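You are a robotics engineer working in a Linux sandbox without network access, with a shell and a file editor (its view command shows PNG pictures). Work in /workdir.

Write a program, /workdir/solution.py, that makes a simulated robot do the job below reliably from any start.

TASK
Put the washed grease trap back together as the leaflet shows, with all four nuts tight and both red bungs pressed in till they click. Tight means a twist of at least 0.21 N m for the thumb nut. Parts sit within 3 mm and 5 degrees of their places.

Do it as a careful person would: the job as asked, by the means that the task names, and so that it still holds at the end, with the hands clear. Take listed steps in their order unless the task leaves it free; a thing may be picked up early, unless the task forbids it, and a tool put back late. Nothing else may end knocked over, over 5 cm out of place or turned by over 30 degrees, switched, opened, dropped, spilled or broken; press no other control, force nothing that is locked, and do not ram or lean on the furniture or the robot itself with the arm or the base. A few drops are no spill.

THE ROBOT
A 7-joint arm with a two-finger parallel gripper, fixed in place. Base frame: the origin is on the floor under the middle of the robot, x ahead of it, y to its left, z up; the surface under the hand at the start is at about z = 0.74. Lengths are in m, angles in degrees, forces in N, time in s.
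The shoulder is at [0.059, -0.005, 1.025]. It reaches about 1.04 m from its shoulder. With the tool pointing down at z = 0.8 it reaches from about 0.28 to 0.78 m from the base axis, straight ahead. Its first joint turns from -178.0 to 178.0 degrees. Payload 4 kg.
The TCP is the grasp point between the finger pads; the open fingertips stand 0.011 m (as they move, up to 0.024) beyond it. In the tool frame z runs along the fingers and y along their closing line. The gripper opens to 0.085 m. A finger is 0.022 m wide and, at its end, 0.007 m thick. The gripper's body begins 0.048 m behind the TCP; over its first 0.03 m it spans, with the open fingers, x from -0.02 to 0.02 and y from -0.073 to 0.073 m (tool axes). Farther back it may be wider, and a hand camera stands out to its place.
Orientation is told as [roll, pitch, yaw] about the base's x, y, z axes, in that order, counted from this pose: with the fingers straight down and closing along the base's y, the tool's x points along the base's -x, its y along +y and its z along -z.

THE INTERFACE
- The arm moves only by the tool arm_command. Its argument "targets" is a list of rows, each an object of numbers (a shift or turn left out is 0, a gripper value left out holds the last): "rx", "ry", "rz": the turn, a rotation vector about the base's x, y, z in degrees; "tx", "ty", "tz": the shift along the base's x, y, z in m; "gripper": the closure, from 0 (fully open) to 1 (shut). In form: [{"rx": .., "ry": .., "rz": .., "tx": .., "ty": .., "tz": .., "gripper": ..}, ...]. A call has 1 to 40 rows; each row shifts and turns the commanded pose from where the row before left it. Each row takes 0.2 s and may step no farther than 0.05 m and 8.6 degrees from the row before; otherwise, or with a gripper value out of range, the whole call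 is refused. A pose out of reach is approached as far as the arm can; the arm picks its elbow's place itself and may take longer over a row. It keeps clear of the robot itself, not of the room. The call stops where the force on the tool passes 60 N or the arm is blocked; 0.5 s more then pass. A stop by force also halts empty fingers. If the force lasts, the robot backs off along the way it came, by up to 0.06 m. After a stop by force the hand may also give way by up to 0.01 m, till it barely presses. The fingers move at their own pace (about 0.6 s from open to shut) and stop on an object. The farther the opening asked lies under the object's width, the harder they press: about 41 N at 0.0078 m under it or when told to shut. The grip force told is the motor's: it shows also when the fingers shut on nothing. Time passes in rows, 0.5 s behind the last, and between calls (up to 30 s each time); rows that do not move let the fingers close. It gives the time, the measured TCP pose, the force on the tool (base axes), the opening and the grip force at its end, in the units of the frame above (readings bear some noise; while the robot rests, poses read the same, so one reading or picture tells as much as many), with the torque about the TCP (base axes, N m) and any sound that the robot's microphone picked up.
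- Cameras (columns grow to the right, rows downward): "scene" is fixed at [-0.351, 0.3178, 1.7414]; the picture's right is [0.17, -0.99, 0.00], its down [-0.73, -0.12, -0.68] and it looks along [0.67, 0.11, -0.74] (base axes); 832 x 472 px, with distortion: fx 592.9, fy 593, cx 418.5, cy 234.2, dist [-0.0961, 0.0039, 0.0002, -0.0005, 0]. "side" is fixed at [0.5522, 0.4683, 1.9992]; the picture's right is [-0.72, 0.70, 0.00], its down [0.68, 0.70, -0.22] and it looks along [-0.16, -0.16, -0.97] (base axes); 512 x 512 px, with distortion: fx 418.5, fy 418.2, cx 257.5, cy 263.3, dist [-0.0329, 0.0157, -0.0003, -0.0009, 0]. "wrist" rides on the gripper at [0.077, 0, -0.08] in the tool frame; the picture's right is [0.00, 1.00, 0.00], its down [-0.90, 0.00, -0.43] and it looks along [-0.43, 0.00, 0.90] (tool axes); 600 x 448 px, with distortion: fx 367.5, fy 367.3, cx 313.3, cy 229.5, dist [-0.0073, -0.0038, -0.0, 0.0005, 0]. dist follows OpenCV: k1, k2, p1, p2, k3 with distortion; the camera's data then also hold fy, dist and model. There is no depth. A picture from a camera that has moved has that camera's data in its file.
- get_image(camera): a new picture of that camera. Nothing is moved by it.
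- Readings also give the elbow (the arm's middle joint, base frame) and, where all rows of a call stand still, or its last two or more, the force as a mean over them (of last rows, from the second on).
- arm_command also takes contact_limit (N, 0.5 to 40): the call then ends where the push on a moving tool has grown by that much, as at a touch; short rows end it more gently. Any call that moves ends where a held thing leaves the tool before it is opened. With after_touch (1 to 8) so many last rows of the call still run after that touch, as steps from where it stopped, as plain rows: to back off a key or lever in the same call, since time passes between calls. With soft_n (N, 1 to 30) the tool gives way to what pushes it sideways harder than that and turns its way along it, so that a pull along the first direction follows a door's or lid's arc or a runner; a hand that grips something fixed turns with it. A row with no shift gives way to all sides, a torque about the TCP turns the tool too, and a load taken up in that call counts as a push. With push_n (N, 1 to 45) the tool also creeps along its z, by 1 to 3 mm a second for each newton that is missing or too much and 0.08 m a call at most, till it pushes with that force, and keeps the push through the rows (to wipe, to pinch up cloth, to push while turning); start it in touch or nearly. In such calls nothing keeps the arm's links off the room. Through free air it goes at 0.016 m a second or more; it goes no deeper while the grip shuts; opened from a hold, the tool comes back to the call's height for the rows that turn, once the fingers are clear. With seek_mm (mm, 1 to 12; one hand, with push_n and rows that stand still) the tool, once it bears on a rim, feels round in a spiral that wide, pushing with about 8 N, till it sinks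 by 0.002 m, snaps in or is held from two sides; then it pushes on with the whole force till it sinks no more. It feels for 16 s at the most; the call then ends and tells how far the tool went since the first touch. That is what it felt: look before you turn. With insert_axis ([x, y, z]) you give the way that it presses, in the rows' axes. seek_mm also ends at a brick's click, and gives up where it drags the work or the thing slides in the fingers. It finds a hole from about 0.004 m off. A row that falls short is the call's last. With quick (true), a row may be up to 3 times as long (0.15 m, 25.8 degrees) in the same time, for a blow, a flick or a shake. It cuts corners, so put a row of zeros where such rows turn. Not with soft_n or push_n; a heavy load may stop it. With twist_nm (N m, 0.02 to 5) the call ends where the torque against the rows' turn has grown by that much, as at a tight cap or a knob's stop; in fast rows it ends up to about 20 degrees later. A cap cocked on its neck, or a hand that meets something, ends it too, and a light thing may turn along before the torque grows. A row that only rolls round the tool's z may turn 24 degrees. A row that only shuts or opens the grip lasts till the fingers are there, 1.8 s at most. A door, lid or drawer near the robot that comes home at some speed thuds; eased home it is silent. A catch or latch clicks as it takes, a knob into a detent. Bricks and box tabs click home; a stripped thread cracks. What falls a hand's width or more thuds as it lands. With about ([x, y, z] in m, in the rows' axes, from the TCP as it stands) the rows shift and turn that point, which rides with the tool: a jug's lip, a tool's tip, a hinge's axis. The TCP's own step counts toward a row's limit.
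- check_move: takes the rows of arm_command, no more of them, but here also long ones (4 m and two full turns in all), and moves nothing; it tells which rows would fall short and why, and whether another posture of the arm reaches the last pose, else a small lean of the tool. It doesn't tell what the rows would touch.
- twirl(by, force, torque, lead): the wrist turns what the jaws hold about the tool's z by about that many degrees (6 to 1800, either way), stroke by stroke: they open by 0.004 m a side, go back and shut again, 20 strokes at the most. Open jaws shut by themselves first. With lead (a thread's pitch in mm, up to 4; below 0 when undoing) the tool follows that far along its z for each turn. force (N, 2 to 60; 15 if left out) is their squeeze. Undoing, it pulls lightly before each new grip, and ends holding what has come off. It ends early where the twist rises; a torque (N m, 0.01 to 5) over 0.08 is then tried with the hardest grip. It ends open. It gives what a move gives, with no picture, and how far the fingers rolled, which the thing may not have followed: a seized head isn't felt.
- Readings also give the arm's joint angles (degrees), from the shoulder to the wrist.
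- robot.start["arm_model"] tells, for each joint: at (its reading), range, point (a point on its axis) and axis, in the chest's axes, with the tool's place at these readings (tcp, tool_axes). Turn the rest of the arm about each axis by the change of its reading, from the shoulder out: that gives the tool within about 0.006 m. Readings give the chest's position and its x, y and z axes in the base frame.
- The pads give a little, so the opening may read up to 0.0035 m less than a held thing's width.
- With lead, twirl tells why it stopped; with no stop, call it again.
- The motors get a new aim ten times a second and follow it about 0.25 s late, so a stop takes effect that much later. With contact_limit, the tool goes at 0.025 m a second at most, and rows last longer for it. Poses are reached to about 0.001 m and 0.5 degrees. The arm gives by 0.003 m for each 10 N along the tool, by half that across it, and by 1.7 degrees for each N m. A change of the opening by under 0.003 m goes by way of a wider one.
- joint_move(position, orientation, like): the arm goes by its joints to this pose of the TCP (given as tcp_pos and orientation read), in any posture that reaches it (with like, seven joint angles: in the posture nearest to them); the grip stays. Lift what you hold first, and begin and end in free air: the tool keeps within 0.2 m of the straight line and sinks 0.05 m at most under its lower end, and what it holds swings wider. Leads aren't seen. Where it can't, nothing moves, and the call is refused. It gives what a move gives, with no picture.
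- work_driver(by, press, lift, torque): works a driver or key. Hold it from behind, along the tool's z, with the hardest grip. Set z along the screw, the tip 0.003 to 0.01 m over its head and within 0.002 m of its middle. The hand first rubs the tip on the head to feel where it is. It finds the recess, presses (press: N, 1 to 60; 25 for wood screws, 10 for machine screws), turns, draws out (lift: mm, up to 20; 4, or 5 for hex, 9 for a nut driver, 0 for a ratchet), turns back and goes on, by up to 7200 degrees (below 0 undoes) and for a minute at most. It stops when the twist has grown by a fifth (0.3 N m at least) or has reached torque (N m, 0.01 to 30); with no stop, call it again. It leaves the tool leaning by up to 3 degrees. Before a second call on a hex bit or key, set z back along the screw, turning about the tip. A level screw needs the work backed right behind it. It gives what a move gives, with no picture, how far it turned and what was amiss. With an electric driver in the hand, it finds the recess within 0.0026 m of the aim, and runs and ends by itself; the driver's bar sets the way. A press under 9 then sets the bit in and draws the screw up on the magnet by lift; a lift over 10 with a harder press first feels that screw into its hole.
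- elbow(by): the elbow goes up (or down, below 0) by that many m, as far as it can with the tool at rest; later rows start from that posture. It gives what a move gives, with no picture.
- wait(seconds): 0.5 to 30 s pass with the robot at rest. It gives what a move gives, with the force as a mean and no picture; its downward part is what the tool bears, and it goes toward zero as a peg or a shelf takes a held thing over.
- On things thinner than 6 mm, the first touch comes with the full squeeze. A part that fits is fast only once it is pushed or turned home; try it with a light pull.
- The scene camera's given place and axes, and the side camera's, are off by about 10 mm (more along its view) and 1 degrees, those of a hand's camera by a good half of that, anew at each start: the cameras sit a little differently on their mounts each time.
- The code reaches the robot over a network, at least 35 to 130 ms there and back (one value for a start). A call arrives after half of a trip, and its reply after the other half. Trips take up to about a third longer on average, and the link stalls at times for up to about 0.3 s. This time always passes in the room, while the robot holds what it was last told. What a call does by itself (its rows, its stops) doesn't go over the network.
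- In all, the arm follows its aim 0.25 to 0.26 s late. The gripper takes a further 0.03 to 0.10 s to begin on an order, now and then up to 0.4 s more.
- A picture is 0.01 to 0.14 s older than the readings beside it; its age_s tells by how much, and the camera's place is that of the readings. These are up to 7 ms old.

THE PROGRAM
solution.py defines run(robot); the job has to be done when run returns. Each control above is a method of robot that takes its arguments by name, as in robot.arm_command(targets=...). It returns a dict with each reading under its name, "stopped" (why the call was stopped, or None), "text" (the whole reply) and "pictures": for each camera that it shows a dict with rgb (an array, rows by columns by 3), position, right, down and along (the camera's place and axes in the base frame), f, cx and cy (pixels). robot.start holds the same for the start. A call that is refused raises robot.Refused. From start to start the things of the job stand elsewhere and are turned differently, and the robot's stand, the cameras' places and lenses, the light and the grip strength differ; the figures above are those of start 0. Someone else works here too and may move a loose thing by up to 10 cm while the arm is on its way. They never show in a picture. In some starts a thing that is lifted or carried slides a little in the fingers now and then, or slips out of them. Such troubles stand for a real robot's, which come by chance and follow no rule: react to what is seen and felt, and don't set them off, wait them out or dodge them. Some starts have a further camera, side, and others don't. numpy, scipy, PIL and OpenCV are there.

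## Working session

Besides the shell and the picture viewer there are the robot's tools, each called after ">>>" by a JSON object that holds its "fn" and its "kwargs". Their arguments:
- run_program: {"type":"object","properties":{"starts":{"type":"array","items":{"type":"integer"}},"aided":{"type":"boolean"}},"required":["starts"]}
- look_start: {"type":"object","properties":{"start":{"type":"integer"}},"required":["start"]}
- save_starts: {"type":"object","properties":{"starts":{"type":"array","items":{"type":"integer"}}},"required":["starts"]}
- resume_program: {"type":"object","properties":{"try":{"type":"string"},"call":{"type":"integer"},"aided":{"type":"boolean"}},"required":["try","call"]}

Start 0 reads:
t: 0.0
tcp_pos: [0.3924, 0.1444, 1.0246]
orientation: [0.0, 0.0, 0.0]
wrist_force: [0.3, -0.4, -0.4]
torque: [-0.01, -0.02, -0.02]
finger_gap: 0.0851
grip_force: 0.1
joint angles: [-14.9, 14.0, -47.4, 99.5, 10.9, 71.2, 144.9]
elbow: [0.1521, -0.0352, 1.4345]
chest position: [0.0, 0.0001, 1.0248]
chest axes: [[1.0, -0.0002, 0.0], [0.0002, 1.0, 0.0], [0.0, 0.0, 1.0]]
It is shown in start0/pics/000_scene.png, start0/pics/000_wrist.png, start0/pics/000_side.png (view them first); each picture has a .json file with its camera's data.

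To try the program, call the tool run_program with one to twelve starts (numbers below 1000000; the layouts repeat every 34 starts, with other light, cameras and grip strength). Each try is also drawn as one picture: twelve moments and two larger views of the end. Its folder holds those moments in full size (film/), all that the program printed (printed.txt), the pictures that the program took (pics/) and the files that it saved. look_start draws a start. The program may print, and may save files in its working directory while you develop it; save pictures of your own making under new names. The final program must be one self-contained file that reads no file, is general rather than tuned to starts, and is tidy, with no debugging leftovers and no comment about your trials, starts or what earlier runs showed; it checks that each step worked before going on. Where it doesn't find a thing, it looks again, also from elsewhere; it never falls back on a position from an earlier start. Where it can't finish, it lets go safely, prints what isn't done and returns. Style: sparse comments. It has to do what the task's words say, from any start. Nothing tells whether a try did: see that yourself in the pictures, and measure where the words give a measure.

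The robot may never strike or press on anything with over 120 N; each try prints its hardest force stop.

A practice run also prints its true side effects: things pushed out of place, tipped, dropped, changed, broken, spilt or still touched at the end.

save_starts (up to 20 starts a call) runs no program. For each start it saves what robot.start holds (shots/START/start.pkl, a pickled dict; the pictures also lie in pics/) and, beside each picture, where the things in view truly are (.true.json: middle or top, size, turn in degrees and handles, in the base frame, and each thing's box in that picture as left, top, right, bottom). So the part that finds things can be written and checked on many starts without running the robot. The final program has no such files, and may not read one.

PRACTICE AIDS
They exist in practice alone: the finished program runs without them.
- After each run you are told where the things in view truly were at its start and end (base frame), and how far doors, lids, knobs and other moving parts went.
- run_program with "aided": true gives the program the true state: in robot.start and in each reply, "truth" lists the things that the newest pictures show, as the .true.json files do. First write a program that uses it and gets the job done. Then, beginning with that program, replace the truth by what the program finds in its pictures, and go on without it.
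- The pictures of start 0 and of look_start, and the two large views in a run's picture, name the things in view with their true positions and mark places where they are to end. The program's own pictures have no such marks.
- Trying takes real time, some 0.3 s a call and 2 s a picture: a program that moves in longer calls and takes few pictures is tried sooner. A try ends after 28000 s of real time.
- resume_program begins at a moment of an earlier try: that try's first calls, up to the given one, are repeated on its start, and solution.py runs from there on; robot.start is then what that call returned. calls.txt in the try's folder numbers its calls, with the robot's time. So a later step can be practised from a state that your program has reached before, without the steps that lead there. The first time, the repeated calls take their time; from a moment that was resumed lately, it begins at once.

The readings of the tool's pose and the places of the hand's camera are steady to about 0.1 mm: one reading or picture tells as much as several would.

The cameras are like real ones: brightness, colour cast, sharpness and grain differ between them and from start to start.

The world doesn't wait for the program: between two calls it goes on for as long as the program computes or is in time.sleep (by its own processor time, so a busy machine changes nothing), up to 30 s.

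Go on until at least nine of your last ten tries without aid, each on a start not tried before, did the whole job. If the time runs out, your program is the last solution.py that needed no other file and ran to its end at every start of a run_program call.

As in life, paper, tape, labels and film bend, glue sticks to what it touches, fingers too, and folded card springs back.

```bash
cd /workdir; ls -laR . | head -50; for f in start0/pics/*.json; do echo $f; cat $f; echo; done; nproc; free -g; python3 -c "import cv2, scipy, numpy; print(cv2.__version__, scipy.__version__, numpy.__version__)"
```

```text
.:
total 16
drwxr-xr-x  4 agent agent 4096 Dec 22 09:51 .
drwxr-xr-x 22 root  root  4096 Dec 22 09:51 ..
drwxr-xr-x  2 agent agent 4096 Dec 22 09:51 pics
drwxr-xr-x  3 agent agent 4096 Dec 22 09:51 start0

./pics:
total 8
drwxr-xr-x 2 agent agent 4096 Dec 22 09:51 .
drwxr-xr-x 4 agent agent 4096 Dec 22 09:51 ..

./start0:
total 12
drwxr-xr-x 3 agent agent 4096 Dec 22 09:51 .
drwxr-xr-x 4 agent agent 4096 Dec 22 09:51 ..
drwxr-xr-x 2 agent agent 4096 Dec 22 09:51 pics

./start0/pics:
total 1280
drwxr-xr-x 2 agent agent   4096 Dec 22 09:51 .
drwxr-xr-x 3 agent agent   4096 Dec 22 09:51 ..
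-rw-r--r-- 1 agent agent    276 Jan  1  1970 000_scene.json
-rw-r--r-- 1 agent agent 529975 Jan  1  1970 000_scene.png
-rw-r--r-- 1 agent agent    278 Jan  1  1970 000_side.json
-rw-r--r-- 1 agent agent 351642 Jan  1  1970 000_side.png
-rw-r--r-- 1 agent agent    272 Jan  1  1970 000_wrist.json
-rw-r--r-- 1 agent agent 401962 Jan  1  1970 000_wrist.png
start0/pics/000_scene.json
{"position": [-0.351, 0.3178, 1.7414], "right": [0.1659, -0.9861, 0.0], "down": [-0.7263, -0.1222, -0.6764], "along": [0.667, 0.1122, -0.7365], "f": 592.9, "cx": 418.5, "cy": 234.2, "fy": 593.0, "dist": [-0.0961, 0.0039, 0.0002, -0.0005, 0], "model": "radial", "age_s": 0.037}
start0/pics/000_side.json
{"position": [0.5522, 0.4683, 1.9992], "right": [-0.7189, 0.6951, 0.0], "down": [0.6773, 0.7006, -0.2246], "along": [-0.1561, -0.1614, -0.9745], "f": 418.5, "cx": 257.5, "cy": 263.3, "fy": 418.2, "dist": [-0.0329, 0.0157, -0.0003, -0.0009, 0], "model": "radial", "age_s": 0.035}
start0/pics/000_wrist.json
{"position": [0.3152, 0.1445, 1.1059], "right": [-0.0002, 1.0, -0.0003], "down": [0.903, 0.0003, 0.4295], "along": [0.4295, -0.0002, -0.903], "f": 367.5, "cx": 313.3, "cy": 229.5, "fy": 367.3, "dist": [-0.0073, -0.0038, -0.0, 0.0005, 0], "model": "radial", "age_s": 0.031}
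2
               total        used        free      shared  buff/cache   available
Mem:               3           0           3           0           0           3
Swap:              0           0           0
4.12.0 1.16.1 2.3.5
```

View /workdir/start0/pics/000_scene.png

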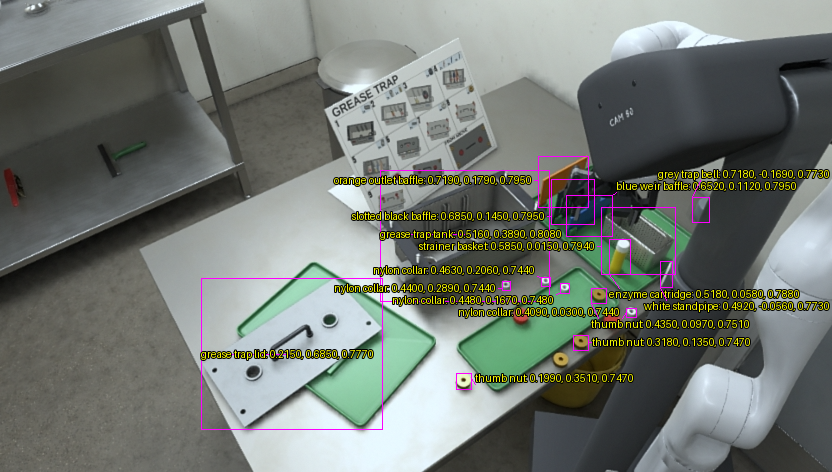

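View /workdir/start0/pics/000_wrist.png

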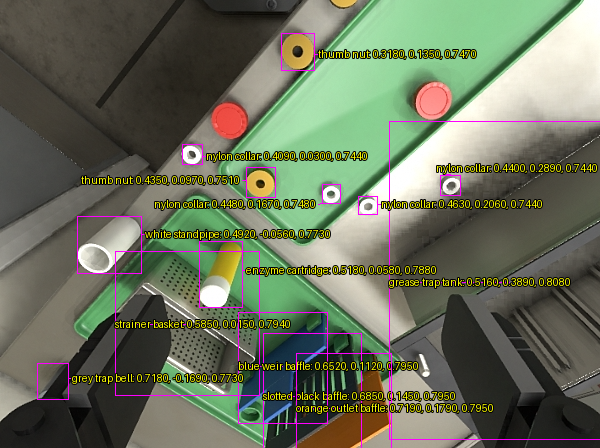

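View /workdir/start0/pics/000_side.png

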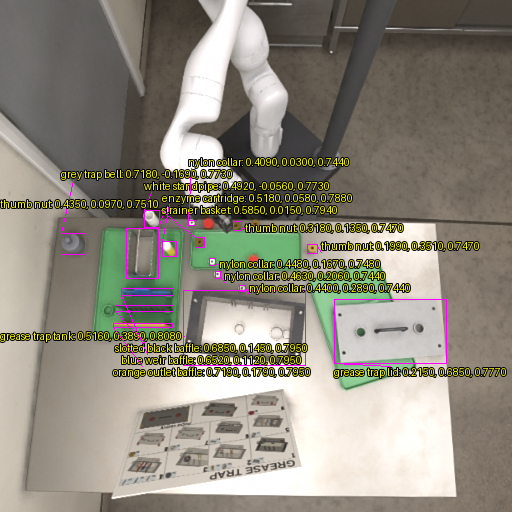

